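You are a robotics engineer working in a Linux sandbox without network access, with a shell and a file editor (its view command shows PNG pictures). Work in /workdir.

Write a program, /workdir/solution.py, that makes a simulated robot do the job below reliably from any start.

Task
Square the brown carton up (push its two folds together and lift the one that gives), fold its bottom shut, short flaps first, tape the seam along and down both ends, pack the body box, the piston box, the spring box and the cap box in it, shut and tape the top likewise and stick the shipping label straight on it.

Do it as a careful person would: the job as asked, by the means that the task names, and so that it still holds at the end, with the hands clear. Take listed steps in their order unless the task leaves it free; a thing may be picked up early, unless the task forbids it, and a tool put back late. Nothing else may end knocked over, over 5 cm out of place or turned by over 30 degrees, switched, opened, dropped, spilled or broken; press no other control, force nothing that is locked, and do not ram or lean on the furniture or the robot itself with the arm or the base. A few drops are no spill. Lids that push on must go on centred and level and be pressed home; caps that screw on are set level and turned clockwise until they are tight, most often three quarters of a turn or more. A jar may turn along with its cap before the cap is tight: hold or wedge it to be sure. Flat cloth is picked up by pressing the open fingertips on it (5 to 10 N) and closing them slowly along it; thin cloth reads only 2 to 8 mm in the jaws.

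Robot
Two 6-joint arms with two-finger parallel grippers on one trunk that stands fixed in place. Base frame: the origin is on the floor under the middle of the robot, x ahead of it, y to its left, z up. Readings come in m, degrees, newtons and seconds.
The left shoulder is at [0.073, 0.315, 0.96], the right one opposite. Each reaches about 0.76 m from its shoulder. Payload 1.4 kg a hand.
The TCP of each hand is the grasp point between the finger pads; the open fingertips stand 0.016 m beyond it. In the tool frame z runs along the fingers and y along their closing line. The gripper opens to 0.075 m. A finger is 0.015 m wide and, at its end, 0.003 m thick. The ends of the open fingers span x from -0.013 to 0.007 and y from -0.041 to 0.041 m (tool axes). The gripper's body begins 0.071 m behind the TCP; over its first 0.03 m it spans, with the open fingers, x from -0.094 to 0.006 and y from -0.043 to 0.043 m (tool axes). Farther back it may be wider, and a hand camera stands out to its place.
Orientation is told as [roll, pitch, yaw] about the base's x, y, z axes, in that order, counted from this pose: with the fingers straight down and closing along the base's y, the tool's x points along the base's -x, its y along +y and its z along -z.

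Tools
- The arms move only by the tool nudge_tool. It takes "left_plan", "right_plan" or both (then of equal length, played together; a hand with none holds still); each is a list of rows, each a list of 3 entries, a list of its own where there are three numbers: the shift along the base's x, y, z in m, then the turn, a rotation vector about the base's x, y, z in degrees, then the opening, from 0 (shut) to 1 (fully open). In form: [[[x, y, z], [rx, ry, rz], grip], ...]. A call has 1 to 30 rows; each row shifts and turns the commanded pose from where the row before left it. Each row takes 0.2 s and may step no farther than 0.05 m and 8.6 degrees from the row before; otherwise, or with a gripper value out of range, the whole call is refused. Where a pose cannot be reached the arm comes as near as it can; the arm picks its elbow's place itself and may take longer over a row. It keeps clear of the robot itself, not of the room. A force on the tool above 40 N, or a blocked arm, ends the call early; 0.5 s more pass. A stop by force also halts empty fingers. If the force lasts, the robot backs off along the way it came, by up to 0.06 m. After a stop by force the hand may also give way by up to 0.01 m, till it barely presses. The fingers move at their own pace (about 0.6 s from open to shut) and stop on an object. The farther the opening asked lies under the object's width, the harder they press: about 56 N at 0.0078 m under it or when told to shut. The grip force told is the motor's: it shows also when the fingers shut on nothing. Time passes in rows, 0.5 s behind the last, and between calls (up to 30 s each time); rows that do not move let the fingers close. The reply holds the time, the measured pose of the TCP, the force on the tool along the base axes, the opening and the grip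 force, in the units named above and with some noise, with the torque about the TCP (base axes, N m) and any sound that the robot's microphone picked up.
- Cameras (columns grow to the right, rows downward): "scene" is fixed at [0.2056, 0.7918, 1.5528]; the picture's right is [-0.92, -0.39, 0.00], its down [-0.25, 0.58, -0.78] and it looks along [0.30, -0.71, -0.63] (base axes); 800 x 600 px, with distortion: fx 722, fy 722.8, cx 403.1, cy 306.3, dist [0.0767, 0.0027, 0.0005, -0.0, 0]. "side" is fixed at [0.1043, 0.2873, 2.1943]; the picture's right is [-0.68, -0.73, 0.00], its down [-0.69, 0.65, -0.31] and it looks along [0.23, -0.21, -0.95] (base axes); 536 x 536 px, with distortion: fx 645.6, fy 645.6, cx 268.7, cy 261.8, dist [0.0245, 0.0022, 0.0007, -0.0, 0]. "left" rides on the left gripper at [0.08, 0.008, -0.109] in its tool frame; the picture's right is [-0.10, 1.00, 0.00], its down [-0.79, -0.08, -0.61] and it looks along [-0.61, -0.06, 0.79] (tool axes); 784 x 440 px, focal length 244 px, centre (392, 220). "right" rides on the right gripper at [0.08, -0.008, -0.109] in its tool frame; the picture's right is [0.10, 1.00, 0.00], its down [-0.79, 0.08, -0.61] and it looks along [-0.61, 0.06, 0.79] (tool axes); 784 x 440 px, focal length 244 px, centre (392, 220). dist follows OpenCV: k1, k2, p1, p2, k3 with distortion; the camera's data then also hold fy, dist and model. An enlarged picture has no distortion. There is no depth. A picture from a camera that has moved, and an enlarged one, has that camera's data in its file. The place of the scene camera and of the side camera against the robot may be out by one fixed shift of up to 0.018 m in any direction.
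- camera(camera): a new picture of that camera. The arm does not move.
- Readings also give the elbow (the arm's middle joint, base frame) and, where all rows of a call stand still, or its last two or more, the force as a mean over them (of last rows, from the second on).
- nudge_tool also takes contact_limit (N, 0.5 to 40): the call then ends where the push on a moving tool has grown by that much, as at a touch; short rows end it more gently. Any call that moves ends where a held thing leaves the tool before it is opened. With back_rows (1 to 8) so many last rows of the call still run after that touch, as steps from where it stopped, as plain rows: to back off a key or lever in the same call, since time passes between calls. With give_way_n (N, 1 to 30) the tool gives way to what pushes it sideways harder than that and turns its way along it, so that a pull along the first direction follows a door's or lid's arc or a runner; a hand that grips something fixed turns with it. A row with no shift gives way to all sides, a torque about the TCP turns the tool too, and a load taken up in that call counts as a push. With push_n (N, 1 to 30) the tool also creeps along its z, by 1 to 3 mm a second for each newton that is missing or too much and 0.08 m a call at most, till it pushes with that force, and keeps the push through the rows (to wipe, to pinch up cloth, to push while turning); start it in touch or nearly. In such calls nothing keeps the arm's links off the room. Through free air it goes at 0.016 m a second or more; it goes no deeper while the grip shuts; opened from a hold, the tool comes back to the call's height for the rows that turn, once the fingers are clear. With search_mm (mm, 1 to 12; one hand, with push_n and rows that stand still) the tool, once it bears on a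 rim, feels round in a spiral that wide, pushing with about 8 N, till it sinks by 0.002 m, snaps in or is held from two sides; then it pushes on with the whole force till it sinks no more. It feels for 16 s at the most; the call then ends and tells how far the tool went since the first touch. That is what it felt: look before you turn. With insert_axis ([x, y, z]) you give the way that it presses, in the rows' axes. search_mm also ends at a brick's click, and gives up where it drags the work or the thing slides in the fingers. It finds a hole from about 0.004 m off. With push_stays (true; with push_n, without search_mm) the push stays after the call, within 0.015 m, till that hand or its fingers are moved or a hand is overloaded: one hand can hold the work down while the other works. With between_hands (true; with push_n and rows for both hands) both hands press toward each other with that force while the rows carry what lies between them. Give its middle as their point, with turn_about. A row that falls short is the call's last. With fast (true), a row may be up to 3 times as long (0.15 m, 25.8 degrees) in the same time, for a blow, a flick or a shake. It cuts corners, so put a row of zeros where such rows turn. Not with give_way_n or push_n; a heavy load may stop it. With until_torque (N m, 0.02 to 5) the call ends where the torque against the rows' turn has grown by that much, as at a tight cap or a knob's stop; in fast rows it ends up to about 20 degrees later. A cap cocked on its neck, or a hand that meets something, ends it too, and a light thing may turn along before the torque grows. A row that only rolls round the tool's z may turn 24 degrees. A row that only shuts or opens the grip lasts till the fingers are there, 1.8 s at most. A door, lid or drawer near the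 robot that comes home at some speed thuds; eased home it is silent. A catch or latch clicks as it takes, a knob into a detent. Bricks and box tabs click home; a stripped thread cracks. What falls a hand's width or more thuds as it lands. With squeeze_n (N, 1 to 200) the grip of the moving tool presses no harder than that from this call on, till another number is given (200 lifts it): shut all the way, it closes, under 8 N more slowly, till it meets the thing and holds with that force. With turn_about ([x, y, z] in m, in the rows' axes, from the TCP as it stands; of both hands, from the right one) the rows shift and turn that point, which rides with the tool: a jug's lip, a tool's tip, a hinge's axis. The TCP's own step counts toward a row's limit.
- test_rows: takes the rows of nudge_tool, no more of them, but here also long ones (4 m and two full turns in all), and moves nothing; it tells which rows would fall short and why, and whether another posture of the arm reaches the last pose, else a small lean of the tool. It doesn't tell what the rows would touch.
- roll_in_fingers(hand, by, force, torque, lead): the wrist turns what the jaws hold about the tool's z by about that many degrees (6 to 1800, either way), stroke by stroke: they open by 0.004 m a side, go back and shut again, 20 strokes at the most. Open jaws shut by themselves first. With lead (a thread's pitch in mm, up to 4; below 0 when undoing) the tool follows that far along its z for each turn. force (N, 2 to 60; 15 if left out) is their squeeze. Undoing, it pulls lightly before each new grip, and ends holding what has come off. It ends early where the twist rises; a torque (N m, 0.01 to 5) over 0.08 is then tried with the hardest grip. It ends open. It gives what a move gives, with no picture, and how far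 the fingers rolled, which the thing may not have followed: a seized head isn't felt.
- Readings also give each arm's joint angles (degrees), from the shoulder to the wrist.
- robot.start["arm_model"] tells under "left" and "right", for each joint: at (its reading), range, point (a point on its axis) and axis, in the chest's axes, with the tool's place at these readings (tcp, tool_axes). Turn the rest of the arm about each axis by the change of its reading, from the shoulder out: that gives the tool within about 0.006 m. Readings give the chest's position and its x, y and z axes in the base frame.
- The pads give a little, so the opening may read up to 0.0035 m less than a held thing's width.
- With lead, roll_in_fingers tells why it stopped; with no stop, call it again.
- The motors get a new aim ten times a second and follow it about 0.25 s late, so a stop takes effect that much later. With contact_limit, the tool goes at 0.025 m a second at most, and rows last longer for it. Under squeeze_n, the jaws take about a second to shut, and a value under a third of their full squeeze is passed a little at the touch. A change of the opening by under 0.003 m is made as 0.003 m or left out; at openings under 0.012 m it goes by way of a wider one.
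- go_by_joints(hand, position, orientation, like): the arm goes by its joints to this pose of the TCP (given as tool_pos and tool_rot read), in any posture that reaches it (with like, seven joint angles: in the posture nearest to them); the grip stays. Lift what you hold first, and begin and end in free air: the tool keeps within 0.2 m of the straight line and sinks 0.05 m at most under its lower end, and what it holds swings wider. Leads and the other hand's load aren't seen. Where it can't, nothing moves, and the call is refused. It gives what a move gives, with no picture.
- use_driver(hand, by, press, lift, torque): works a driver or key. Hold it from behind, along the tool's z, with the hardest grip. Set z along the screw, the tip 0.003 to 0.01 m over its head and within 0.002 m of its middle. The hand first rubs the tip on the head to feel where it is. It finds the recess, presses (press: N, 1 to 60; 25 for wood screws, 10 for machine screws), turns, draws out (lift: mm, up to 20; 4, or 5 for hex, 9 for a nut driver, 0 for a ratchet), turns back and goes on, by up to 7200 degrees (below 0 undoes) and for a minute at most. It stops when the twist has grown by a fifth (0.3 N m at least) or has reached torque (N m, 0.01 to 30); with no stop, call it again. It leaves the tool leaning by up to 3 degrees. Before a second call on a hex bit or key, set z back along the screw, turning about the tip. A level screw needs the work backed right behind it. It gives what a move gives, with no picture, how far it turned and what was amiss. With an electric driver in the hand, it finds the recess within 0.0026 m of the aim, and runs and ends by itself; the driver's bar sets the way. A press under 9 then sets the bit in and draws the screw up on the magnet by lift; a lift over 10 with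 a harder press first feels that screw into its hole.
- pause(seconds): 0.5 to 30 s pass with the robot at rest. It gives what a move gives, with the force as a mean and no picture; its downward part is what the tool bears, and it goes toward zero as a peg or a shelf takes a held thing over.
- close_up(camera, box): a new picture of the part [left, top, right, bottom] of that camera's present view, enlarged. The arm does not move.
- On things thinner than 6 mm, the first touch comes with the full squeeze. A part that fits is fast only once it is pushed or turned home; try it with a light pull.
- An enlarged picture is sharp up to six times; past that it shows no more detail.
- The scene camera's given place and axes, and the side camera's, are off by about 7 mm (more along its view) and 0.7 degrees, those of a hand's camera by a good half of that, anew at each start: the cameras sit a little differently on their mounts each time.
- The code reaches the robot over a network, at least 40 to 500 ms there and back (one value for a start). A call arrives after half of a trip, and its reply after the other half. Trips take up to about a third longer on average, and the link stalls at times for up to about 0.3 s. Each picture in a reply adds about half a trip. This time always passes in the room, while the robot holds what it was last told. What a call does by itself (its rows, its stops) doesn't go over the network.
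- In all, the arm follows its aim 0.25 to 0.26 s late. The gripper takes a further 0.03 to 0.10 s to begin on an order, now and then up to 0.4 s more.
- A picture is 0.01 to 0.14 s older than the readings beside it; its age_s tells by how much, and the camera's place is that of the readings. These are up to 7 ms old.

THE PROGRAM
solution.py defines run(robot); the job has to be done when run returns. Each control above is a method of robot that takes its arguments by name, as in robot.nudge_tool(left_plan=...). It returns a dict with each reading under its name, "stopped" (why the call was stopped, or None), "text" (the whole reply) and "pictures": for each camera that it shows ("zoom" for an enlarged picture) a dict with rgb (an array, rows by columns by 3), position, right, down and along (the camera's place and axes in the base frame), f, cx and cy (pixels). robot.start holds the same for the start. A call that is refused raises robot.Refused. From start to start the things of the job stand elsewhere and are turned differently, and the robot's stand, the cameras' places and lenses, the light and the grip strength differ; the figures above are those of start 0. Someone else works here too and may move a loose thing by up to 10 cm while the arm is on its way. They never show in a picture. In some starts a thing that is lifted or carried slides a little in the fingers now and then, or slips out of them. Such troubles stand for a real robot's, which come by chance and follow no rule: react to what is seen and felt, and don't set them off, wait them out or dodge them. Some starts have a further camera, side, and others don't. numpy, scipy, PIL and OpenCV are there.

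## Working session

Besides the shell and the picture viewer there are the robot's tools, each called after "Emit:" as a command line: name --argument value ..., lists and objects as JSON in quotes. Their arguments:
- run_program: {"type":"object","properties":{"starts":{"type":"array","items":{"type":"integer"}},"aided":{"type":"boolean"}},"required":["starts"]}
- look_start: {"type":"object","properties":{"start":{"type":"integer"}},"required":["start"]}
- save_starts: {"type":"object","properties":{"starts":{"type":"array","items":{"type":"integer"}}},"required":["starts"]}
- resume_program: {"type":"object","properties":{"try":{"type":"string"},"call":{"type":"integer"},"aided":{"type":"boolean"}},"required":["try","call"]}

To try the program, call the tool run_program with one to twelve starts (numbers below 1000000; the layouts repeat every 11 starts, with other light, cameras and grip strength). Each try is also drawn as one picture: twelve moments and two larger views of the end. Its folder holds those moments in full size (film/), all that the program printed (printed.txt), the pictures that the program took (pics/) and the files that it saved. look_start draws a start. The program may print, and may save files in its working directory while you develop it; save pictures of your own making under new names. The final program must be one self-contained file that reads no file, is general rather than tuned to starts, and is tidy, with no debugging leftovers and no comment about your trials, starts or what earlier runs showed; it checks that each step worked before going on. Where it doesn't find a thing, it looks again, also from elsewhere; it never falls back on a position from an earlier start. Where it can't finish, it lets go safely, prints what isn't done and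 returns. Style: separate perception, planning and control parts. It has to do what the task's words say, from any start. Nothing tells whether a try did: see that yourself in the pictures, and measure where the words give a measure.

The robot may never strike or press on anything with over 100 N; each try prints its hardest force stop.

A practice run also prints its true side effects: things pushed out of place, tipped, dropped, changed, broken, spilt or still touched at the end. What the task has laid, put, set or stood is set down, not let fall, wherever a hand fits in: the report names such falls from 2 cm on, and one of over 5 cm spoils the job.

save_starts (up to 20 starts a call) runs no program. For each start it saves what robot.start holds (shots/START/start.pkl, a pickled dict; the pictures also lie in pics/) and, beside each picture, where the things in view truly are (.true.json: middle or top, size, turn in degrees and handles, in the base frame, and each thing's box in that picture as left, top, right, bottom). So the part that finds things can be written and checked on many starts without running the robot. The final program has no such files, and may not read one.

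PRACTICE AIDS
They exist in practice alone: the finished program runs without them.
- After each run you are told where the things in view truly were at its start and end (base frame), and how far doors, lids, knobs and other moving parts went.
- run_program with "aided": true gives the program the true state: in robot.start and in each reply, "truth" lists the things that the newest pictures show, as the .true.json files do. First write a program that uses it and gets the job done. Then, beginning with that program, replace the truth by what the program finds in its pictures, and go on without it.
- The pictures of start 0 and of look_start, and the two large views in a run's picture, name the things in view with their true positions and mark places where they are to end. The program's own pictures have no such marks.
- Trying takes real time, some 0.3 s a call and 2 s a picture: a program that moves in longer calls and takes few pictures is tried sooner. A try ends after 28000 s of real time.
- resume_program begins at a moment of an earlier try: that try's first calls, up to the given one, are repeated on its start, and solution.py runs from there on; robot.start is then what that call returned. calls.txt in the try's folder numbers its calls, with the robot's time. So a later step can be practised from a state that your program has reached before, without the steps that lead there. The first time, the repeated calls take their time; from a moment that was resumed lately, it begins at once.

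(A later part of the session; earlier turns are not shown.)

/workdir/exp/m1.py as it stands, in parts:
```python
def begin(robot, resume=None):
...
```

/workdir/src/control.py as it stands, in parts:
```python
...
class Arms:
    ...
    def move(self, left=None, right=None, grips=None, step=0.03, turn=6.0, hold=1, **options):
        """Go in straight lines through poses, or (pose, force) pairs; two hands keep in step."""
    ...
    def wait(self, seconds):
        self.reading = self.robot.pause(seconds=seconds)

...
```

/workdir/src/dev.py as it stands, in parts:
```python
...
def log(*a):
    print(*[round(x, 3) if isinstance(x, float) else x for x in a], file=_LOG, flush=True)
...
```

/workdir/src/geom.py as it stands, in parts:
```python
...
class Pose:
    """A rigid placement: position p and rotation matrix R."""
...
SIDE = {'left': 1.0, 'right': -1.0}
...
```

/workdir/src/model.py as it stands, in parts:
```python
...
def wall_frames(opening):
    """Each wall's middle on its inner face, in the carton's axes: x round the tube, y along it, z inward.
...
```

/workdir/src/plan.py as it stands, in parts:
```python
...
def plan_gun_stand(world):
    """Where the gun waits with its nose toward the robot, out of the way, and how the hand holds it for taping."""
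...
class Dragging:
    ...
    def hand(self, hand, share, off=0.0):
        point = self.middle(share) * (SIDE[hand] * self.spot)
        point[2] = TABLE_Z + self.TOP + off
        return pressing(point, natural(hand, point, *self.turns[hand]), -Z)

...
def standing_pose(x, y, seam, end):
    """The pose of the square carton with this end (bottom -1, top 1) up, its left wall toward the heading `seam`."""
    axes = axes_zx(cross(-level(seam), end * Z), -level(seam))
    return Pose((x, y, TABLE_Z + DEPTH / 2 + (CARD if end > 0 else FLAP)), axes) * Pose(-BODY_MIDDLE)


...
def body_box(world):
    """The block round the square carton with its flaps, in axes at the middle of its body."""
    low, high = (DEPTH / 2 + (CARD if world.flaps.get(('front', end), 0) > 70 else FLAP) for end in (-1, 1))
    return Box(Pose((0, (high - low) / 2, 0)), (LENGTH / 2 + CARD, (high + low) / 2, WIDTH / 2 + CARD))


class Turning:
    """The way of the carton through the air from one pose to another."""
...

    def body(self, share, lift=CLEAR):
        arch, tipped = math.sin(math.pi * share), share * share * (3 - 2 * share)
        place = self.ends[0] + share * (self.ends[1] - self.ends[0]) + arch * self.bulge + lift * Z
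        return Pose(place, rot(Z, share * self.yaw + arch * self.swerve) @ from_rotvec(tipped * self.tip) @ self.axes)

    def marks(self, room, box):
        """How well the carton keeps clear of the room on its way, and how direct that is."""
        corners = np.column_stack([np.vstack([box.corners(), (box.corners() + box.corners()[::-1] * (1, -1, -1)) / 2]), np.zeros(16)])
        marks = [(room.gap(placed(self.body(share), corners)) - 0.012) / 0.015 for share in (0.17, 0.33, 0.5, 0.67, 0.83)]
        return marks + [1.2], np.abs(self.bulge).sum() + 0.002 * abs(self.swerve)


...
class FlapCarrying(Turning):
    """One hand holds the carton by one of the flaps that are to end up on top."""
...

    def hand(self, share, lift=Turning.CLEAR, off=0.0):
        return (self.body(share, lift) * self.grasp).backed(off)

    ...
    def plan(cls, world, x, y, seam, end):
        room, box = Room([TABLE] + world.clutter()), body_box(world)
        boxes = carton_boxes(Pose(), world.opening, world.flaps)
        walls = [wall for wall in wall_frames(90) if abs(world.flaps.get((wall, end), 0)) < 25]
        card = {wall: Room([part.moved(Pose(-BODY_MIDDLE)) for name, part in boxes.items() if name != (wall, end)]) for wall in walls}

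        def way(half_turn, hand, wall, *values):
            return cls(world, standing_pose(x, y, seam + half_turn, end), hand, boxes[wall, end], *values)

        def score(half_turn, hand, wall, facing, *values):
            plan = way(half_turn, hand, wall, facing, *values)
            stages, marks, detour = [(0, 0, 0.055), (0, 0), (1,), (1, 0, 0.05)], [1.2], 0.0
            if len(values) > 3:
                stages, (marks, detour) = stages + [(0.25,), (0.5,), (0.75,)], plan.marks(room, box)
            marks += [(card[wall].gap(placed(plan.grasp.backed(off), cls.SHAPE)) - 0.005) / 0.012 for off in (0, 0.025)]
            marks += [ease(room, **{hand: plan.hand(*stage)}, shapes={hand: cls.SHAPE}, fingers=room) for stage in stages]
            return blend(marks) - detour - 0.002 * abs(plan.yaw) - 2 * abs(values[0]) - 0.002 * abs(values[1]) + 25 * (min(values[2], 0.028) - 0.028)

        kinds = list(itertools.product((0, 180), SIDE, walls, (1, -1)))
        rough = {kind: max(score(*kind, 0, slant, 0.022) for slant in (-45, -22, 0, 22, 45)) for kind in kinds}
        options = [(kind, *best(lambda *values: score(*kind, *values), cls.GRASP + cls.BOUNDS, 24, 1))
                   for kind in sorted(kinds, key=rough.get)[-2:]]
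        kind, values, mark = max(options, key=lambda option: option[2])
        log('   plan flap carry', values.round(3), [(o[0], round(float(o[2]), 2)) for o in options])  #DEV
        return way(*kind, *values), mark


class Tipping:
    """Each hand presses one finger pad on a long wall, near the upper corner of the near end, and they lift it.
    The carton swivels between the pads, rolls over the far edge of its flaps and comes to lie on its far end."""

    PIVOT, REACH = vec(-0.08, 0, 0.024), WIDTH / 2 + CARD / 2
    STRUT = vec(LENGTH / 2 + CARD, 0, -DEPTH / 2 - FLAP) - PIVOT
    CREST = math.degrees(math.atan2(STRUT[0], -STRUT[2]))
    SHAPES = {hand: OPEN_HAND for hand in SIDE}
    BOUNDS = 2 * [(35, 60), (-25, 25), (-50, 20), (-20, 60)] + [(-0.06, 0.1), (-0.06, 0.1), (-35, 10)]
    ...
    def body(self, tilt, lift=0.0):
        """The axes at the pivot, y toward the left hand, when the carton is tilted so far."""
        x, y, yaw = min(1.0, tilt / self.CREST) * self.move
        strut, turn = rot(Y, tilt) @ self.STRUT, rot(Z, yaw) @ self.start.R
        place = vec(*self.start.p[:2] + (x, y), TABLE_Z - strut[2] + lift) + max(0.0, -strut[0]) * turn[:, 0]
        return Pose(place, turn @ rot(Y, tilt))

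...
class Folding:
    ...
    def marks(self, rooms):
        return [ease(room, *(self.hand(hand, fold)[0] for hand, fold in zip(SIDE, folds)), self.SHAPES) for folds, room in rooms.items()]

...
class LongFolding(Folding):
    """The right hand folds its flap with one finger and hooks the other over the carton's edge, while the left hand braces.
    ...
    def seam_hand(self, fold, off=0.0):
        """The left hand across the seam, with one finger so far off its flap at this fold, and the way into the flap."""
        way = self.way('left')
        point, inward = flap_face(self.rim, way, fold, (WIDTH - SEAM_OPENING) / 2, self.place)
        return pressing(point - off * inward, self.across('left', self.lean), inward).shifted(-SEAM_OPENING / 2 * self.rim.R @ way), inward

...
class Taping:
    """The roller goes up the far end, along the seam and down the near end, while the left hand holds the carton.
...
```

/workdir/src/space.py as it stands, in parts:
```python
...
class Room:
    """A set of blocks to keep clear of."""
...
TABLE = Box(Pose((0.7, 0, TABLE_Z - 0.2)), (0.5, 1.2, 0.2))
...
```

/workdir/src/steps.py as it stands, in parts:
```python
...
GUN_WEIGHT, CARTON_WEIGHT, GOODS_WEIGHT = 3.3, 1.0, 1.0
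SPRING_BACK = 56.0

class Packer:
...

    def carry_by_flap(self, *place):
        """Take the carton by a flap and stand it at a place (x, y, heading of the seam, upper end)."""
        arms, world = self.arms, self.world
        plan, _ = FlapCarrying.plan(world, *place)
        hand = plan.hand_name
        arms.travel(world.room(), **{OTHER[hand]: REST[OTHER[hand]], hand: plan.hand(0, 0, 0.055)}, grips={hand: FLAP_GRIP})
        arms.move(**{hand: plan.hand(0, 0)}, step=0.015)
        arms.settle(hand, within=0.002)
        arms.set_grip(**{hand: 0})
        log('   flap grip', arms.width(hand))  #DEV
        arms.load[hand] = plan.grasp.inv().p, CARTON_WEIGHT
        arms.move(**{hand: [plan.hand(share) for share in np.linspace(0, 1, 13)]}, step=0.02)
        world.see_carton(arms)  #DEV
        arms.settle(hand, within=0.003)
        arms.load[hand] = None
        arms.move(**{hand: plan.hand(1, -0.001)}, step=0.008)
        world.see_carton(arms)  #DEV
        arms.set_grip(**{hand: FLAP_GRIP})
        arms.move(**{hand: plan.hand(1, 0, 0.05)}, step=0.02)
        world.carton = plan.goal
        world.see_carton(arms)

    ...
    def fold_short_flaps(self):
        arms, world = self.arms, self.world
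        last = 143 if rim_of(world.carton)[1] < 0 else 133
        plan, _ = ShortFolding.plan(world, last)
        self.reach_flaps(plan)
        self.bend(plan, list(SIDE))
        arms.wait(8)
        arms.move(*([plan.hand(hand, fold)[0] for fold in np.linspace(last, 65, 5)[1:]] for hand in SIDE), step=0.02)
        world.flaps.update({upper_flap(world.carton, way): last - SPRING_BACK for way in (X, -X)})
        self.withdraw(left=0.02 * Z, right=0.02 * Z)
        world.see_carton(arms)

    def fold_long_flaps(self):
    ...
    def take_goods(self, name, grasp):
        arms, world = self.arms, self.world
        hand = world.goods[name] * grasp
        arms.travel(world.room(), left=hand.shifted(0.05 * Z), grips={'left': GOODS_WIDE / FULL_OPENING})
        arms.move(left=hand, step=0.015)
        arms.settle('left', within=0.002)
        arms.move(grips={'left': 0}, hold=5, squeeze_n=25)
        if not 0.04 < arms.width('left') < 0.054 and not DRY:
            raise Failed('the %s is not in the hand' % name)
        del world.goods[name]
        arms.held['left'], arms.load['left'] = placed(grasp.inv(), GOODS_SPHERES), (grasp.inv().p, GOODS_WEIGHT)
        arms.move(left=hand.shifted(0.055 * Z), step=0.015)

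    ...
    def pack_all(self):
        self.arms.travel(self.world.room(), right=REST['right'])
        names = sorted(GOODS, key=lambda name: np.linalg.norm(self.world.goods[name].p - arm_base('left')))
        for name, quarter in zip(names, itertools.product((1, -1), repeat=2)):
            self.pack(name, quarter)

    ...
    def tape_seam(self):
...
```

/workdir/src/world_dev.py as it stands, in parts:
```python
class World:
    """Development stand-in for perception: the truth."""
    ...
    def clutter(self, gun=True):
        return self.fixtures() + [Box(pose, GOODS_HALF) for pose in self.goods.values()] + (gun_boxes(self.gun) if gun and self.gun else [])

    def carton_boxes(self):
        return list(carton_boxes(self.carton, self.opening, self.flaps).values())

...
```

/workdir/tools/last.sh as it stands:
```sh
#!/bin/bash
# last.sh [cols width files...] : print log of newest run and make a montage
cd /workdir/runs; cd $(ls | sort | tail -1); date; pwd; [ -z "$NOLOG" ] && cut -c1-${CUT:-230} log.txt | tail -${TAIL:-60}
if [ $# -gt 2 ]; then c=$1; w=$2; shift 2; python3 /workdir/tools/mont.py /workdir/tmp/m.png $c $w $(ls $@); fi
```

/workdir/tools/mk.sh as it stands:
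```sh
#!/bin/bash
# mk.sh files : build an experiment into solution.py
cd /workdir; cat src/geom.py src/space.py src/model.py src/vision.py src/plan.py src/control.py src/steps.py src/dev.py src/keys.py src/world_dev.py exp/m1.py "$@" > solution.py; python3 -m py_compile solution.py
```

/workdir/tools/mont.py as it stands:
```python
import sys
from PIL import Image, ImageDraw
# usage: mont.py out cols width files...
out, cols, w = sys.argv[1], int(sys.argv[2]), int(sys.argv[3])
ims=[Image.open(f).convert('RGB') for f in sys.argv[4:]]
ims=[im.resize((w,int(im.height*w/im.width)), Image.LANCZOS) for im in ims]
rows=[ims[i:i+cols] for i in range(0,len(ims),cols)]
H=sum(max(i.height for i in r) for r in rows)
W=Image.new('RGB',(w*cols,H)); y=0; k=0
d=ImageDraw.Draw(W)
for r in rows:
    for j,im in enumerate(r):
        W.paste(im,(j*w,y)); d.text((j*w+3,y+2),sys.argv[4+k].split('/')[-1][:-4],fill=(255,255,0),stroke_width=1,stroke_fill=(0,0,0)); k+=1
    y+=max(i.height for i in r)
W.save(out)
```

```bash
cd /workdir && python3 - <<'E'
import re
s=open('src/steps.py').read()
s=s.replace("arms.move(grips={'left': 0}, hold=5, squeeze_n=25)","arms.move(grips={'left': 0}, hold=5, squeeze_n=40)")
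s=s.replace('''    def carry_by_flap(self, *place):
        """Take the carton by a flap and stand it at a place (x, y, heading of the seam, upper end)."""
        arms, world = self.arms, self.world
        plan, _ = FlapCarrying.plan(world, *place)
''','''    def carry_by_flap(self, *place, kind=FlapCarrying):
        """Take the carton by a flap and stand it at a place (x, y, heading of the seam, upper end)."""
        arms, world = self.arms, self.world
        plan, _ = kind.plan(world, *place)
''')
s=s.replace('''        arms.wait(8)
        arms.move(*([plan.hand(hand, fold)[0] for fold in np.linspace(last, 65, 5)[1:]] for hand in SIDE), step=0.02)
''','''        for _ in range(HOLDS):
            arms.wait(30)
        arms.move(*([plan.hand(hand, fold)[0] for fold in np.linspace(last, 65, 5)[1:]] for hand in SIDE), step=0.006)
''')
s=s.replace("SPRING_BACK = 56.0","SPRING_BACK, HOLDS = 56.0, 2")
open('src/steps.py','w').write(s)
s=open('src/plan.py').read()
s=s.replace('''    def body(self, share, lift=CLEAR):
        arch, tipped = math.sin(math.pi * share), share * share * (3 - 2 * share)
        place = self.ends[0] + share * (self.ends[1] - self.ends[0]) + arch * self.bulge + lift * Z
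''','''    def body(self, share, lift=None):
        arch, tipped = math.sin(math.pi * share), share * share * (3 - 2 * share)
        place = self.ends[0] + share * (self.ends[1] - self.ends[0]) + arch * self.bulge + (self.CLEAR if lift is None else lift) * Z
''')
s=s.replace("def hand(self, share, lift=Turning.CLEAR, off=0.0):","def hand(self, share, lift=None, off=0.0):")
s=s.replace('''        room, box = Room([TABLE] + world.clutter()), body_box(world)
        boxes = carton_boxes(Pose(), world.opening, world.flaps)''','''        room, box = Room([TABLE] + world.clutter()), body_box(world)
        passed = room if cls.CLEAR > 0.01 else Room(world.clutter())
        boxes = carton_boxes(Pose(), world.opening, world.flaps)''')
s=s.replace("plan.marks(room, box)","plan.marks(passed, box)")
s=s.replace('''class Tipping:''','''class FlapSliding(FlapCarrying):
    """The packed carton is too heavy for a flap's crease, so it stays on the table."""

    BOUNDS = [(-0.05, 0.05), (-0.05, 0.05), (0.0, 1e-4), (-10, 10)]
    CLEAR = 0.001


class Tipping:''')
open('src/plan.py','w').write(s)
E
cat > exp/a9.py <<'E'
def run(robot):
    P, arms, world, cp = begin(robot, ('049_start5', 'placed'))
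    try:
        P.pack_all(); cp('packed')
        P.fold_short_flaps(); cp('short2')
        P.carry_by_flap(0.46, 0.03, 160, 1, kind=FlapSliding); cp('turned2')
        P.fold_long_flaps(); cp('long2')
        P.tape_seam(); cp('taped2')
    except (Failed, AssertionError) as e:
        log('!! FAILED', e)
E
tools/mk.sh exp/a9.py && time python3 tools/dry.py 5; grep -E "plan|==" tmp/dry/log.txt; grep -E "carton" runs/034_start5/log.txt | head -3
```

```text
   !! body 369 leave_goods left -0.007
   !! body 370 leave_goods left -0.007
   !! body 407 leave_goods left -0.0
   !! body 408 leave_goods left -0.0
   !! body 445 leave_goods left -0.008
   !! body 446 leave_goods left -0.008
   !! body 534 withdraw right -0.004
   !! arms 558 0.018
   !! margin 564 right -2.2 [ 88.  27. 151. -90. 105. -54.]
   !! body 564 roll right -0.027
   !! margin 565 right -2.2 [ 88.  27. 151. -90. 105. -54.]
   !! body 565 settle right -0.027
start 5 calls 294 t 466
   plan pack piston box (1, 1) [-0.028 21.738  0.05   0.031 14.    -6.     2.259 -0.     0.033  1.341 -1.555 -2.176] 0.466
   plan goods turn piston box [ 0.037 -0.033 95.    -0.002 -2.527] 0.396
   plan pack body box (1, -1) [ -0.027  16.038   0.051   0.031  -6.258  -6.     -5.716   0.031   0.012 -10.859  -7.118  -2.962] -0.007
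   plan goods turn body box [-0.003 -0.069 95.     0.    -4.624] 0.99
   plan pack cap box (-1, 1) [ -0.028  19.818   0.05    0.031 -13.095  -6.     -6.     -0.039  -0.04   -4.11   -5.446  -1.887] 0.62
   plan goods turn cap box [  0.005  -0.065  86.038   0.    -35.   ] 0.995
   plan pack spring box (-1, -1) [ -0.028  15.836   0.052   0.031   6.34   -6.      5.673   0.017  -0.034 -14.703 -12.668   0.139] -0.084
   plan goods turn spring box [  0.007  -0.036  89.581  -0.001 -35.   ] 0.993
== checkpoint packed call 449
   plan fold [45.72 39.55 -1.96 -0.07 68.   38.99  1.45  0.23] 0.502
== checkpoint short2 call 473
   plan flap carry [ -0.    -22.462   0.03   -0.05    0.021   0.     10.   ] [((0, 'right', 'back', 1), 0.62), ((180, 'left', 'front', 1), 0.68)]
== checkpoint turned2 call 489
   plan fold [ 55.08 -53.01 -40.55   7.23  24.     9.67  -0.     0.08  39.07] 0.26
== checkpoint long2 call 535
   plan tape [  8.13  14.24  54.     0.    60.75 -55.   -20.4 ] -1.023
== checkpoint taped2 call 587
   carton [ 0.447 -0.071  0.864] x [ 0.93 -0.37  0.  ] y [-0. -0. -1.] open 88 fb=3 lb=85 rb=83 n 10 fit 0.0016
   carton [ 0.45  -0.071  0.864] x [ 0.93 -0.37  0.  ] y [ 0. -0. -1.] open 88 kb=4 fb=13 lb=85 rb=83 n 10 fit 0.0017
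   carton [ 0.451 -0.071  0.864] x [ 0.93 -0.37  0.  ] y [ 0.  0. -1.] open 89 kb=4 fb=23 lb=86 rb=83 kt=2 n 10 fit 0.0015
real	0m39.546s
user	0m39.647s
sys	0m0.062s
```

```bash
cd /workdir && cat tools/off.py tmp/q6.py | head -60
```

```text
import os
os.makedirs('/workdir/tmp/dry',exist_ok=True); os.chdir('/workdir/tmp/dry')
exec(''.join(open('/workdir/src/%s.py' % n).read() for n in ('geom','space','model','vision','plan','control','steps','dev','keys','world_dev')))
def log(*a): print(*[round(x,3) if isinstance(x,float) else x for x in a],flush=True)
def explain(room,left=None,right=None,shapes=None,fingers=None):
    o=[];A=[]
    for hand,pose in (('left',left),('right',right)):
        if pose is not None:
            q,m=inverse(hand,pose); s=arm_spheres(hand,q,(shapes or {}).get(hand,SHUT_HAND)); A.append(s)
            k=int(np.argmin([room.gap(s[i:i+1]) for i in range(7,FINGERS.start)]))+7
            o.append('%s q%s m%.0f room%.0f(%d)%s'%(hand[0],q.round().astype(int).tolist(),m,1000*room.gap(s[7:FINGERS.start]),k-LINKS,'' if fingers is None else ' fing%.0f'%(1000*fingers.gap(s[FINGERS]))))
    print('     ',' | '.join(o),'arms%.0f'%(1000*clearance(*A)) if len(A)==2 else '')
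exec(open('/workdir/tools/off.py').read())
import sys
def log(*a): pass
k=int(sys.argv[1])
for x in (0.42,0.46,0.50):
  for y in ((-0.03,0.07),(0.02,0.12))[k]:
    o=[]
    for seam in (55,66,77,88):
      world=World(5); world.flaps={(w,-1):90 for w in wall_frames(90)}; world.opening=90; world.gun=None; world.goods={}
      world.carton=standing_pose(x,y,seam,1)
      m=[Packing.plan(world,'a',q)[1] for q in ((1,1),(1,-1),(-1,-1))]
      o.append('%d: %5.2f %5.2f %5.2f s%5.2f'%(seam,*m,ShortFolding.plan(world,133)[1]))
    print(x,'%5.2f'%y,*o,sep=' | ',flush=True)
```

Emit:
resume_program --try "049_start5" --call 294 --aided true

```text
start 5: the program ran to its end; ended at 991 s after 275 calls; force stops 0; side effects: carton back top is still touched; tape gun is still touched; picture: runs/050_start5/film.png
truly, at the start (base frame, m): brown carton middle [0.545, 0.173, 0.742], turned -88.0 degrees; body box middle [0.437, 0.437, 0.762], turned -88.0 degrees; brown carton inside top [0.503, 0.172, 0.818], turned -88.0 degrees; piston box middle [0.437, 0.349, 0.762], turned -93.0 degrees; spring box middle [0.559, 0.437, 0.762], turned -91.0 degrees; cap box middle [0.559, 0.349, 0.762], turned -87.0 degrees; shipping label middle [0.433, -0.351, 0.815], turned -106.0 degrees; brown carton back bottom flap middle [0.464, 0.021, 0.751], turned to 0.0 degrees (shut 90.0, open 0.0); brown carton right bottom flap middle [0.468, -0.009, 0.744], turned to -0.0 degrees (shut 90.0, open 0.0); brown carton front bottom flap middle [0.459, 0.171, 0.742], turned to 0.0 degrees (shut 90.0, open 0.0); brown carton left bottom flap middle [0.462, 0.201, 0.748], turned to 0.0 degrees (shut 90.0, open 0.0); brown carton back wall middle [0.55, 0.023, 0.751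], turned to 178.0 degrees (shut 90.0, open 0.0); brown carton left wall middle [0.544, 0.203, 0.748], turned to 2.0 degrees (shut 90.0, open 0.0); red tape gun middle [0.538, -0.175, 0.769], turned -2.0 degrees; grey goods tray middle [0.498, 0.393, 0.745], turned -90.0 degrees; brown carton back top flap middle [0.636, 0.026, 0.751], turned to 0.0 degrees (shut 90.0, open 0.0)
truly, at the end (base frame, m): brown carton middle [0.446, -0.039, 0.79], turned 163.0 degrees; body box middle [0.505, -0.005, 0.764], turned 68.0 degrees; piston box middle [0.523, 0.057, 0.764], turned -109.0 degrees; spring box middle [0.417, 0.025, 0.764], turned 81.0 degrees; cap box middle [0.432, 0.085, 0.764], turned 73.0 degrees; shipping label middle [0.433, -0.351, 0.815], turned -106.0 degrees; brown carton back top flap middle [0.478, 0.072, 0.838], turned to 90.3 degrees (shut 90.0, open 0.0); brown carton back wall middle [0.489, 0.109, 0.79], turned to 90.4 degrees (shut 90.0, open 0.0); red tape gun middle [0.269, 0.095, 0.899], turned -20.0 degrees; brown carton left top flap middle [0.533, 0.015, 0.834], turned to 90.0 degrees (shut 90.0, open 0.0); brown carton right top flap middle [0.402, 0.055, 0.834], turned to 90.0 degrees (shut 90.0, open 0.0); brown carton front top flap middle [0.457, -0.002, 0.838], turned to 90.2 degrees (shut 90.0, open 0.0); brown carton back bottom flap middle [0.478, 0.072, 0.742], turned to 90.0 degrees (shut 90.0, open 0.0); brown carton left wall middle [0.57, 0.005, 0.79], turned to 89.6 degrees (shut 90.0, open 0.0); brown carton right wall middle [0.365, 0.066, 0.79], turned to 89.6 degrees (shut 90.0, open 0.0); brown carton left bottom flap middle [0.533, 0.015, 0.745], turned to 89.7 degrees (shut 90.0, open 0.0)
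truly, parts that move: brown carton back bottom flap turns from 90 (shut) to 0 (open) degrees: 0 at the start, 0 to 90.2 on the way, 90 at the end; brown carton right bottom flap turns from 90 (shut) to 0 (open) degrees: -0 at the start, -0 to 89.9 on the way, 89.7 at the end; brown carton front bottom flap turns from 90 (shut) to 0 (open) degrees: 0 at the start, 0 to 90.2 on the way, 90 at the end; brown carton left bottom flap turns from 90 (shut) to 0 (open) degrees: 0 at the start, 0 to 89.9 on the way, 89.7 at the end; brown carton back wall turns from 90 (shut) to 0 (open) degrees: 178 at the start, 90.3 to 178 on the way, 90.4 at the end; brown carton left wall turns from 90 (shut) to 0 (open) degrees: 2 at the start, 2 to 89.7 on the way, 89.6 at the end; brown carton back top flap turns from 90 (shut) to 0 (open) degrees: 0 at the start, -3.4 to 90.3 on the way, 90.3 at the end; brown carton front top flap turns from 90 (shut) to 0 (open) degrees: -0.1 at the start, -1.8 to 90.3 on the way, 90.2 at the end
```

```bash
cd /workdir && TAIL=150 CUT=170 tools/last.sh | grep -v "^  *[0-9]* *L\|^  *[0-9]* *R" | tail -120
```

```text
   carton [ 0.444 -0.038  0.79 ] x [-0.95  0.3   0.  ] y [-0. -0.  1.] open 90 kb=90 fb=90 lb=90 rb=90 kt=10 ft=25 lt=84 rt=83 n 10 fit 0.0023
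487 bend t877 L 499 112 882 e 2 -3 6/-0 -1 -0 F 3 6 1 w0 | R 444 -50 890 e -3 -4 11/1 1 1 F -5 -10 11 w74
        goal 50.0 fold 40.0 shift -3 strength 1.8
   carton [ 0.444 -0.038  0.79 ] x [-0.95  0.3  -0.  ] y [-0. -0.  1.] open 90 kb=90 fb=90 lb=90 rb=90 kt=10 ft=28 lt=84 rt=83 n 10 fit 0.0022
489 bend t878 L 499 112 882 e 1 -3 5/-0 -1 -0 F 2 6 1 w0 | R 448 -38 880 e 0 6 2/1 -0 1 F -2 -3 5 w75
        goal 52.0 fold 54.0 shift -3 strength 1.764
   carton [ 0.444 -0.038  0.79 ] x [-0.95  0.3   0.  ] y [ 0. -0.  1.] open 90 kb=90 fb=90 lb=90 rb=90 kt=10 ft=44 lt=87 rt=86 n 10 fit 0.0022
491 bend t879 L 498 113 882 e 1 -3 5/-0 -0 -0 F -0 4 1 w0 | R 452 -27 859 e 1 10 -6/2 0 1 F -2 -2 4 w75
        goal 66.0 fold 74.0 shift -2 strength 1.62
   carton [ 0.443 -0.04   0.789] x [-0.95  0.31 -0.  ] y [-0.01 -0.    1.  ] open 90 kb=90 fb=90 lb=90 rb=90 kt=7 ft=66 lt=88 rt=88 n 11 fit 0.0024
493 bend t880 L 499 114 881 e 2 -1 5/-0 -1 -0 F -0 1 -0 w0 | R 453 -28 835 e -2 3 -13/0 1 0 F -2 -0 7 w75
        goal 86.0 fold 98.0 shift -1 strength 1.404
   carton [ 0.441 -0.043  0.79 ] x [-0.95  0.33 -0.  ] y [-0. -0.  1.] open 90 kb=90 fb=90 lb=90 rb=90 ft=90 lt=90 rt=90 n 11 fit 0.0022
495 push t881 L 502 114 883 e 3 -0 2/0 -0 0 F 1 0 -1 w0 | R 452 -26 835 e -0 2 -0/0 0 0 F -2 -3 8 w75
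496 fold_lon t882 L 507 112 889 e 5 -2 6/0 -1 0 F 0 4 -0 w0 | R 454 -21 839 e 0 -4 0/1 1 -0 F -3 -8 8 w55
   carton [ 0.446 -0.039  0.79 ] x [-0.96  0.28  0.  ] y [0. 0. 1.] open 90 kb=90 fb=90 lb=90 rb=90 kt=5 ft=90 lt=90 rt=90 n 11 fit 0.0021
498 fold_lon t884 L 513 118 890 e 4 -0 1/1 -1 -0 F -2 1 0 w0 | R 455 -24 839 e 1 -3 -0/-0 0 -0 F -1 -1 9 w55
   carton [ 0.446 -0.039  0.79 ] x [-0.96  0.28 -0.  ] y [-0. -0.  1.] open 90 kb=90 fb=90 lb=90 rb=90 kt=2 ft=90 lt=90 rt=90 n 11 fit 0.0021
500 fold_lon t885 L 501 129 906 e 1 -2 2/-0 -1 -0 F -2 -1 1 w0
501 bend t886 L 498 119 904 e 1 -2 0/-0 0 -0 F 2 2 -0 w0 | R 455 -24 839 e 0 -0 0/-0 0 0 F -2 -1 10 w55
        goal 4 fold 6.0 shift 0 strength 0.864
   carton [ 0.446 -0.039  0.79 ] x [-0.96  0.28 -0.  ] y [-0. -0.  1.] open 90 kb=90 fb=90 lb=90 rb=90 kt=2 ft=90 lt=90 rt=90 n 11 fit 0.0021
503 bend t887 L 496 110 900 e 3 3 -2/-0 -0 0 F 2 5 1 w0 | R 455 -22 840 e -0 2 1/0 0 0 F -4 -5 8 w55
        goal 18.0 fold 16.0 shift 2 strength 0.9
   carton [ 0.446 -0.039  0.79 ] x [-0.96  0.28  0.  ] y [ 0. -0.  1.] open 90 kb=90 fb=90 lb=90 rb=90 kt=10 ft=90 lt=90 rt=90 n 11 fit 0.0021
505 bend t888 L 497 107 894 e 7 8 -7/2 -1 1 F 3 7 1 w0 | R 455 -22 839 e -0 2 1/0 1 0 F -4 -5 9 w55
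        goal 28.0 fold 20.0 shift 2 strength 1.044
   carton [ 0.446 -0.039  0.79 ] x [-0.96  0.28 -0.  ] y [0. 0. 1.] open 90 kb=90 fb=90 lb=90 rb=90 kt=14 ft=90 lt=90 rt=90 n 11 fit 0.0021
507 bend t889 L 498 104 892 e 9 10 -8/2 -1 2 F 3 9 1 w0 | R 455 -22 840 e -0 2 1/0 1 0 F -3 -6 8 w55
        goal 32.0 fold 22.0 shift 2 strength 1.224
   carton [ 0.446 -0.039  0.79 ] x [-0.96  0.28  0.  ] y [ 0. -0.  1.] open 90 kb=90 fb=90 lb=90 rb=90 kt=16 ft=90 lt=90 rt=90 n 11 fit 0.0021
509 bend t890 L 497 101 892 e 8 9 -8/2 -1 2 F 3 7 2 w0 | R 455 -22 840 e -0 2 1/1 1 0 F -4 -4 8 w55
        goal 34.0 fold 26.0 shift 2 strength 1.368
   carton [ 0.446 -0.039  0.79 ] x [-0.96  0.28  0.  ] y [ 0. -0.  1.] open 90 kb=90 fb=90 lb=90 rb=90 kt=21 ft=90 lt=90 rt=90 n 11 fit 0.0021
511 bend t890 L 494 94 890 e 7 6 -9/2 -1 2 F 4 8 3 w0 | R 455 -22 840 e -0 2 1/1 1 0 F -2 -5 9 w55
        goal 38.0 fold 32.0 shift 2 strength 1.476
   carton [ 0.446 -0.039  0.79 ] x [-0.96  0.28 -0.  ] y [-0.  0.  1.] open 90 kb=90 fb=90 lb=90 rb=90 kt=30 ft=90 lt=90 rt=90 n 11 fit 0.0022
513 bend t891 L 493 90 886 e 8 7 -9/3 -1 2 F 2 7 4 w0 | R 455 -22 840 e -0 2 1/1 1 0 F -3 -6 9 w55
        goal 44.0 fold 42.0 shift 2 strength 1.512
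   carton [ 0.446 -0.039  0.79 ] x [-0.96  0.28 -0.  ] y [0. 0. 1.] open 90 kb=90 fb=90 lb=90 rb=90 kt=36 ft=90 lt=90 rt=90 n 11 fit 0.0021
515 bend t892 L 491 83 878 e 7 6 -10/3 -1 2 F 2 6 6 w0 | R 455 -22 839 e -0 2 1/0 1 0 F -4 -4 8 w55
        goal 54.0 fold 60.0 shift 2 strength 1.404
   carton [ 0.446 -0.039  0.79 ] x [-0.96  0.28 -0.  ] y [0. 0. 1.] open 90 kb=90 fb=90 lb=90 rb=90 kt=51 ft=90 lt=90 rt=90 n 11 fit 0.0021
517 bend t894 L 489 75 858 e 7 5 -12/3 -1 2 F 3 3 6 w0 | R 455 -23 839 e 0 1 0/0 1 0 F -0 -2 10 w55
        goal 72.0 fold 82.0 shift 1 strength 1.224
   carton [ 0.446 -0.039  0.79 ] x [-0.96  0.28 -0.  ] y [-0.  0.  1.] open 90 kb=90 fb=90 lb=90 rb=90 kt=80 ft=90 lt=90 rt=90 n 11 fit 0.0021
519 bend t894 L 489 74 850 e 9 7 -3/2 -1 2 F 1 4 9 w0 | R 456 -25 838 e 1 -1 -0/-0 1 0 F -2 1 10 w55
        goal 90 fold 92.0 shift -1 strength 1.188
   carton [ 0.446 -0.039  0.79 ] x [-0.96  0.28 -0.  ] y [-0.  0.  1.] open 90 kb=90 fb=90 lb=90 rb=90 kt=90 ft=90 lt=90 rt=90 n 11 fit 0.0021
521 push t896 L 490 76 849 e 1 2 -0/0 1 0 F -1 1 10 w0 | R 456 -26 838 e 0 -0 -0/0 0 0 F -2 -0 9 w55
   carton [ 0.446 -0.039  0.79 ] x [-0.96  0.28 -0.  ] y [-0.  0.  1.] open 90 kb=90 fb=90 lb=90 rb=90 kt=90 ft=90 lt=90 rt=90 n 11 fit 0.0021
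524 fold_lon t911 L 493 95 903 e 3 -3 0/-0 -1 -0 F -1 1 1 w0
   carton [ 0.446 -0.039  0.79 ] x [-0.96  0.28 -0.  ] y [0. 0. 1.] open 90 kb=90 fb=90 lb=90 rb=90 kt=53 ft=90 lt=90 rt=90 n 11 fit 0.0021
526 withdraw t912 L 498 115 919 e 2 -2 1/0 -0 -0 F -1 -1 -1 w0
527 fold_lon t917 L 402 94 927 e -3 2 -0/-0 0 0 F 0 0 -0 w28
528 steer t918 L 399 84 903 e -3 1 -1/0 0 0 F 0 0 0 w28
529 steer t918 L 399 78 897 e -0 2 -0/-0 0 0 F 1 1 1 w28
530 steer t919 L 395 69 886 e -2 0 -3/0 1 0 F 1 -0 2 w28
531 steer t920 L 394 65 877 e -3 1 -2/0 0 0 F -1 2 3 w28
532 steer t921 L 392 62 866 e -3 2 -3/0 1 -0 F -1 0 5 w28
533 steer t922 L 392 61 858 e -2 4 -1/1 0 0 F -1 1 7 w28
   carton [ 0.446 -0.039  0.79 ] x [-0.96  0.28 -0.  ] y [0.   0.01 1.  ] open 90 kb=90 fb=90 lb=90 rb=90 kt=89 ft=90 lt=90 rt=90 n 11 fit 0.0021
535 fold_lon t923 L 390 62 855 e -4 6 -4/1 1 0 F -2 2 18 w28
536 push t925 R 457 -25 841 e 0 1 2/1 0 0 F -2 -2 0 w54
537 fold_lon t926 R 453 -35 846 e -0 1 -3/0 0 1 F 0 0 -0 w54
538 withdraw t927 R 447 -54 884 e 2 1 -0/0 -0 1 F 1 -0 -0 w54
   carton [ 0.446 -0.039  0.79 ] x [-0.96  0.28  0.  ] y [ 0. -0.  1.] open 90 kb=90 fb=90 lb=90 rb=90 kt=90 ft=90 lt=90 rt=90 n 11 fit 0.0023
== checkpoint long2 call 539
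540 take_gun t929 R 478 -204 843 e 1 -3 -3/-0 0 0 F -2 -1 -1 w54
541 take_gun t931 R 476 -204 771 e -1 -4 -0/-0 0 0 F 0 -0 1 w54
542 settle t932 R 477 -202 770 e -0 -1 -1/0 0 0 F -1 -0 -0 w54
543 set_grip t933 R 477 -202 769 e -0 -2 -2/0 0 0 F -3 -1 0 w22
544 take_gun t936 R 481 -203 850 e 4 -2 -6/-0 -0 0 F 2 0 -5 w22
   plan tape [  2.86   0.    54.     0.    28.05 -44.38   0.81] -0.922
546 tape_far t946 R 632 -17 1006 e 0 -3 -8/-1 2 -0 F 1 -0 -3 w22
547 tape_far t947 R 620 -15 974 e 0 -5 -9/-0 2 -0 F -1 1 -3 w22
548 settle t948 R 619 -9 980 e -0 1 -3/0 0 -0 F -1 0 -4 w22
549 settle t949 R 619 -11 979 e -1 -1 -4/-0 0 0 F -1 -0 -4 w22
550 settle t950 R 619 -9 980 e -1 1 -4/-0 1 0 F 1 0 -5 w22
551 roll t951 R 607 -7 982 e -1 -1 -2/0 0 0 F 1 -1 -4 w22
        roller [-114.653    1.325  -56.626] shift [ 0.    -0.795  0.   ]
552 roll t953 L 390 61 856 e -4 5 -3/1 0 0 F -2 2 19 w28 | R 607 -5 1016 e -1 1 -8/-0 1 0 F 4 -1 -5 w22
   ! 552  ['heard: rip, snap, rip, rip']
        roller [-111.483    0.443  -21.983] shift [ 0.    -1.061  0.   ]
553 roll t954 L 389 62 855 e -5 5 -4/1 1 0 F -1 2 19 w28 | R 605 -7 1021 e 2 -2 -3/-0 0 -0 F 4 -1 -3 w22
        roller [-114.079    0.833  -17.546] shift [ 5.517 -1.56   0.   ]
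554 roll t957 R 585 1 1049 e 0 -1 -4/0 1 -0 F 3 -1 -5 w22
        roller [-85.607   0.211  11.99 ] shift [ 5.517 -1.687  0.   ]
555 settle t958 R 585 1 1053 e 0 -0 0/-0 0 -0 F 0 -0 -6 w22
556 roll t959 R 582 2 1045 e -1 -0 -2/-0 1 -0 F 0 0 -2 w22
        roller [-84.546   0.474   7.085] shift [ 5.517 -1.971  0.   ]
557 roll t961 R 549 11 1043 e 2 -2 -3/-0 -1 -0 F 2 -1 -0 w22
   ! 557  ['heard: rip']
        roller [-48.876  -0.832   5.77 ] shift [ 5.517 -1.472  0.   ]
558 push t963 L 392 61 859 e 3 -1 4/-0 -1 1 F -0 1 6 w28
559 tape_sea t968 L 486 100 852 e -2 3 -3/1 0 0 F -1 -0 14 w0
560 roll t972 R 449 40 1043 e 2 -2 -3/-0 0 -1 F 2 0 2 w22
   ! 560  ['heard: rip, rip, rip']
        roller [3.816 1.834 3.159] shift [ 5.517 -2.573 -3.23 ]
561 roll t977 R 335 73 1025 e 0 -4 -3/-0 1 -0 F 1 0 1 w22
   ! 561  ['heard: rip, rip, rip, rip']
        roller [57.015  3.771  1.351] shift [ 5.517 -4.835 -3.23 ]
562 roll t981 R 248 101 992 e 1 -4 -4/-0 1 -1 F 1 -1 1 w22
   ! 562  ['heard: rip, rip']
        roller [97.837  0.837  0.648] shift [ 5.517 -5.338 -3.23 ]
563 roll t982 R 246 103 993 e -1 -2 -2/0 0 -0 F 0 -0 -3 w22
        roller [99.239 -2.278  2.783] shift [ 5.517 -3.971 -3.23 ]
564 roll t986 R 209 113 958 e -1 -1 -0/-0 1 -0 F -0 -1 -3 w22
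        roller [134.338  -1.296 -30.019] shift [ 5.517 -3.194 -6.217]
565 settle t987 R 208 113 954 e -2 -1 -4/-1 0 0 F -1 -1 -2 w22
566 settle t987 R 210 114 960 e 0 -0 2/0 -0 -0 F 1 -1 -4 w22
567 settle t988 R 210 114 957 e 0 0 -1/-0 -0 -0 F 0 -0 -3 w22
568 roll t989 R 222 110 957 e 4 -1 -1/-0 -1 -1 F -1 1 -4 w22
        roller [117.138  -0.998 -28.253] shift [ 5.517 -2.595 -6.217]
   !! margin 569 right -0.8 [ 71.  24. 154. -89.  85. -54.]
569 roll t991 L 485 100 852 e -2 2 -3/0 1 0 F 2 -0 16 w0 | R 224 107 914 e 0 -2 -26/-6 1 0 F -5 1 -3 w22
   ! 569  ['heard: rip, snap, rip']
   !! body 569 roll right -0.009
        roller [115.15   13.369 -70.104] shift [  0.138 -10.     -6.217]
!! FAILED the roller has left its way
```

```bash
cd /workdir; grep -E "goods|want|!|==|plan" runs/050_start5/log.txt | cut -c1-170 | head -50; awk '/checkpoint packed/,/checkpoint turned2/' runs/050_start5/log.txt | grep -E "carton|goal" | cut -c1-150 | tail -22
cat > tmp/q7.py <<'E'
exec(open('/workdir/tools/off.py').read())
import sys
def log(*a): pass
k=int(sys.argv[1])
w0=World(5); stand,grasp=plan_gun_stand(w0)
for x in ((0.48,0.54),(0.51,0.57))[k]:
  for y in (-0.05,0.02,0.09):
    o=[]
    for seam in (135,150,165,180):
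      world=World(5); world.flaps={(w,-1):90 for w in wall_frames(90)}; world.flaps.update({('left',1):85,('right',1):85}); world.opening=90; world.gun=stand; world.goods={}
      world.carton=standing_pose(x,y,seam,1)
      p,m=LongFolding.plan(world,90)
      o.append('%d: f%5.2f t%5.2f'%(seam,m,Taping.plan(world,grasp,p.seam_hand(90)[0])[1]))
    print(x,'%5.2f'%y,*o,sep=' | ',flush=True)
E
(python3 tmp/q7.py 0 > tmp/q7a.txt & python3 tmp/q7.py 1 > tmp/q7b.txt; wait); cat tmp/q7a.txt tmp/q7b.txt
```

```text
   plan pack piston box (1, 1) [-0.028 21.738  0.05   0.031 14.    -6.     2.259 -0.     0.033  1.341 -1.555 -2.176] 0.466
   plan goods turn piston box [ 0.037 -0.033 95.    -0.002 -2.527] 0.396
   goods piston box [0.466, 0.353, 0.762] 2.0 0
      want [0.453 0.002 0.764]
   goods piston box [0.455, 0.01, 0.764] 171.0 0
   plan pack body box (1, -1) [-0.027 15.694  0.051  0.032 -6.895 -6.    -5.939  0.032 -0.011 -9.355 -9.014 -2.682] -0.053
   plan goods turn body box [  0.002  -0.044  95.      0.001 -23.122] 0.992
   goods body box [0.454, 0.39, 0.762] 7.0 0
   ! 350  ['the left forearm leant on something, up to 5 N']
   !! body 350 leave_goods left -0.009
   ! 351  ['the left forearm leant on something, up to 5 N']
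   !! body 351 leave_goods left -0.009
      want [0.392 0.015 0.763]
   goods body box [0.397, 0.021, 0.764] -19.0 0
   goods piston box [0.46, 0.005, 0.764] 164.0 0
   plan pack cap box (-1, 1) [ -0.027  20.21    0.052   0.031 -13.96   -6.     -5.107  -0.036  -0.027  -1.835  -5.033  -1.184] 0.528
   plan goods turn cap box [  0.005  -0.069  85.514  -0.    -35.   ] 0.994
   goods cap box [0.43, 0.386, 0.762] -1.0 0
   !! body 381 leave_goods left -0.002
   !! body 382 leave_goods left -0.002
      want [0.478 0.099 0.763]
   goods cap box [0.479, 0.098, 0.764] -20.0 0
   plan pack spring box (-1, -1) [ -0.028  15.955   0.051   0.031   6.485  -6.      6.      0.029  -0.023 -19.541 -19.14   13.847] -0.086
   plan goods turn spring box [  0.007  -0.04   89.278  -0.001 -35.   ] 0.994
   goods spring box [0.459, 0.386, 0.762] -2.0 0
   ! 410  ['the left forearm leant on something, up to 5 N']
   ! 411  ['the left forearm leant on something, up to 5 N']
   ! 412  ['the left forearm leant on something, up to 6 N']
   ! 413  ['the left forearm leant on something, up to 7 N']
   !! body 413 leave_goods left -0.006
   ! 414  ['the left forearm leant on something, up to 7 N']
   !! body 414 leave_goods left -0.006
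   ! 415  ['the left forearm leant on something, up to 7 N']
      want [0.418 0.114 0.764]
   goods body box [0.399, 0.022, 0.764] -21.0 0
   goods piston box [0.462, 0.006, 0.764] 162.0 0
   goods spring box [0.43, 0.11, 0.764] -8.0 0
   goods cap box [0.491, 0.098, 0.764] -15.0 0
== checkpoint packed call 417
   plan fold [45.21 39.56 -3.28 -0.24 68.   38.25  0.48  0.83] 0.444
== checkpoint short2 call 448
   plan flap carry [ -0.001 -31.169   0.034  -0.042   0.019   0.      9.43 ] [((180, 'left', 'front', 1), 0.83), ((0, 'right', 'back', 1), 0.8)]
== checkpoint turned2 call 461
   plan fold [ 51.63 -41.82 -50.57   5.    23.7    9.92  -0.     0.07  37.5 ] 0.259
== checkpoint long2 call 539
   plan tape [  2.86   0.    54.     0.    28.05 -44.38   0.81] -0.922
   ! 552  ['heard: rip, snap, rip, rip']
   ! 557  ['heard: rip']
   ! 560  ['heard: rip, rip, rip']
   ! 561  ['heard: rip, rip, rip, rip']
        goal 29.0 fold 24.0 shift 0 strength 0.972
   carton [0.366 0.08  0.79 ] x [ 0.28  0.96 -0.  ] y [-0.  0.  1.] open 88 kb=90 fb=90 lb=90 rb=90 lt=25 rt=20 n 10 fit 0.0019
        goal 36.0 fold 32.0 shift 0 strength 1.044
   carton [0.366 0.08  0.79 ] x [ 0.28  0.96 -0.  ] y [-0.  0.  1.] open 88 kb=90 fb=90 lb=90 rb=90 lt=32 rt=29 n 10 fit 0.0018
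        goal 44.0 fold 42.0 shift 0 strength 1.08
   carton [0.366 0.08  0.79 ] x [0.28 0.96 0.  ] y [-0.  0.  1.] open 88 kb=90 fb=90 lb=90 rb=90 lt=41 rt=39 n 10 fit 0.0020
        goal 54.0 fold 52.0 shift 0 strength 1.116
   carton [0.366 0.08  0.79 ] x [0.28 0.96 0.  ] y [-0. -0.  1.] open 88 kb=90 fb=90 lb=90 rb=90 lt=53 rt=50 n 10 fit 0.0020
        goal 64.0 fold 59.0 shift 0 strength 1.206
   carton [0.366 0.08  0.79 ] x [ 0.28  0.96 -0.  ] y [-0.  0.  1.] open 88 kb=90 fb=90 lb=90 rb=90 lt=66 rt=60 n 10 fit 0.0017
        goal 71.0 fold 78.0 shift 0 strength 1.08
   carton [0.366 0.08  0.79 ] x [ 0.29  0.96 -0.  ] y [-0.  0.  1.] open 88 kb=90 fb=90 lb=90 rb=90 lt=75 rt=72 n 10 fit 0.0019
        goal 90.0 fold 101.0 shift 0 strength 0.882
   carton [0.366 0.08  0.79 ] x [ 0.28  0.96 -0.  ] y [-0.  0.  1.] open 88 kb=90 fb=90 lb=90 rb=90 lt=95 rt=98 n 10 fit 0.0021
        goal 113.0 fold 123.0 shift 0 strength 0.702
   carton [0.366 0.08  0.79 ] x [ 0.28  0.96 -0.  ] y [ 0. -0.  1.] open 88 kb=90 fb=90 lb=90 rb=90 lt=116 rt=122 n 10 fit 0.0026
        goal 133 fold 138.0 shift 0 strength 0.612
   carton [0.366 0.08  0.79 ] x [ 0.28  0.96 -0.  ] y [ 0. -0.  1.] open 88 kb=90 fb=90 lb=90 rb=90 lt=132 rt=133 n 10 fit 0.0028
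   carton [0.366 0.08  0.79 ] x [ 0.29  0.96 -0.  ] y [-0.  0.  1.] open 88 kb=90 fb=90 lb=90 rb=90 lt=80 rt=80 n 10 fit 0.0021
   carton [ 0.434 -0.042  0.79 ] x [-0.94  0.35 -0.  ] y [0. 0. 1.] open 88 kb=90 fb=90 lb=90 rb=90 ft=-2 lt=80 rt=80 n 11 fit 0.0020
   carton [ 0.437 -0.042  0.79 ] x [-0.94  0.35 -0.  ] y [0. 0. 1.] open 88 kb=90 fb=90 lb=90 rb=90 lt=80 rt=80 n 11 fit 0.0021
   carton [ 0.437 -0.042  0.79 ] x [-0.94  0.35  0.  ] y [0. 0. 1.] open 88 kb=90 fb=90 lb=90 rb=90 lt=80 rt=80 n 11 fit 0.0019
0.48 | -0.05 | 135: f 0.26 t-0.77 | 150: f 0.27 t-0.80 | 165: f 0.27 t-1.50 | 180: f 0.27 t-2.37
0.48 |  0.02 | 135: f 0.27 t-0.77 | 150: f 0.27 t-0.78 | 165: f 0.27 t-0.82 | 180: f 0.27 t-1.36
0.48 |  0.09 | 135: f 0.26 t-0.94 | 150: f 0.27 t-0.80 | 165: f 0.27 t-0.77 | 180: f 0.26 t-0.65
0.54 | -0.05 | 135: f 0.24 t-0.29 | 150: f 0.27 t-0.30 | 165: f 0.27 t-0.99 | 180: f 0.25 t-1.42
0.54 |  0.02 | 135: f 0.27 t-0.31 | 150: f 0.27 t-0.00 | 165: f 0.27 t-0.36 | 180: f 0.26 t-1.21
0.54 |  0.09 | 135: f 0.27 t-0.63 | 150: f 0.27 t-0.05 | 165: f 0.28 t 0.13 | 180: f 0.19 t-3.56
0.51 | -0.05 | 135: f 0.27 t-0.43 | 150: f 0.27 t-0.68 | 165: f 0.27 t-1.25 | 180: f 0.27 t-1.81
0.51 |  0.02 | 135: f 0.27 t-0.42 | 150: f 0.27 t-0.55 | 165: f 0.27 t-0.61 | 180: f 0.27 t-1.09
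0.51 |  0.09 | 135: f 0.26 t-0.66 | 150: f 0.27 t-0.52 | 165: f 0.27 t-0.34 | 180: f 0.26 t-0.45
0.57 | -0.05 | 135: f 0.26 t-0.06 | 150: f 0.26 t-0.12 | 165: f 0.27 t-0.74 | 180: f 0.19 t-3.12
0.57 |  0.02 | 135: f 0.27 t-0.12 | 150: f 0.27 t 0.19 | 165: f 0.27 t-0.18 | 180: f 0.19 t-4.51
0.57 |  0.09 | 135: f 0.27 t-0.52 | 150: f 0.26 t 0.02 | 165: f 0.21 t-0.47 | 180: f 0.13 t-6.89
```

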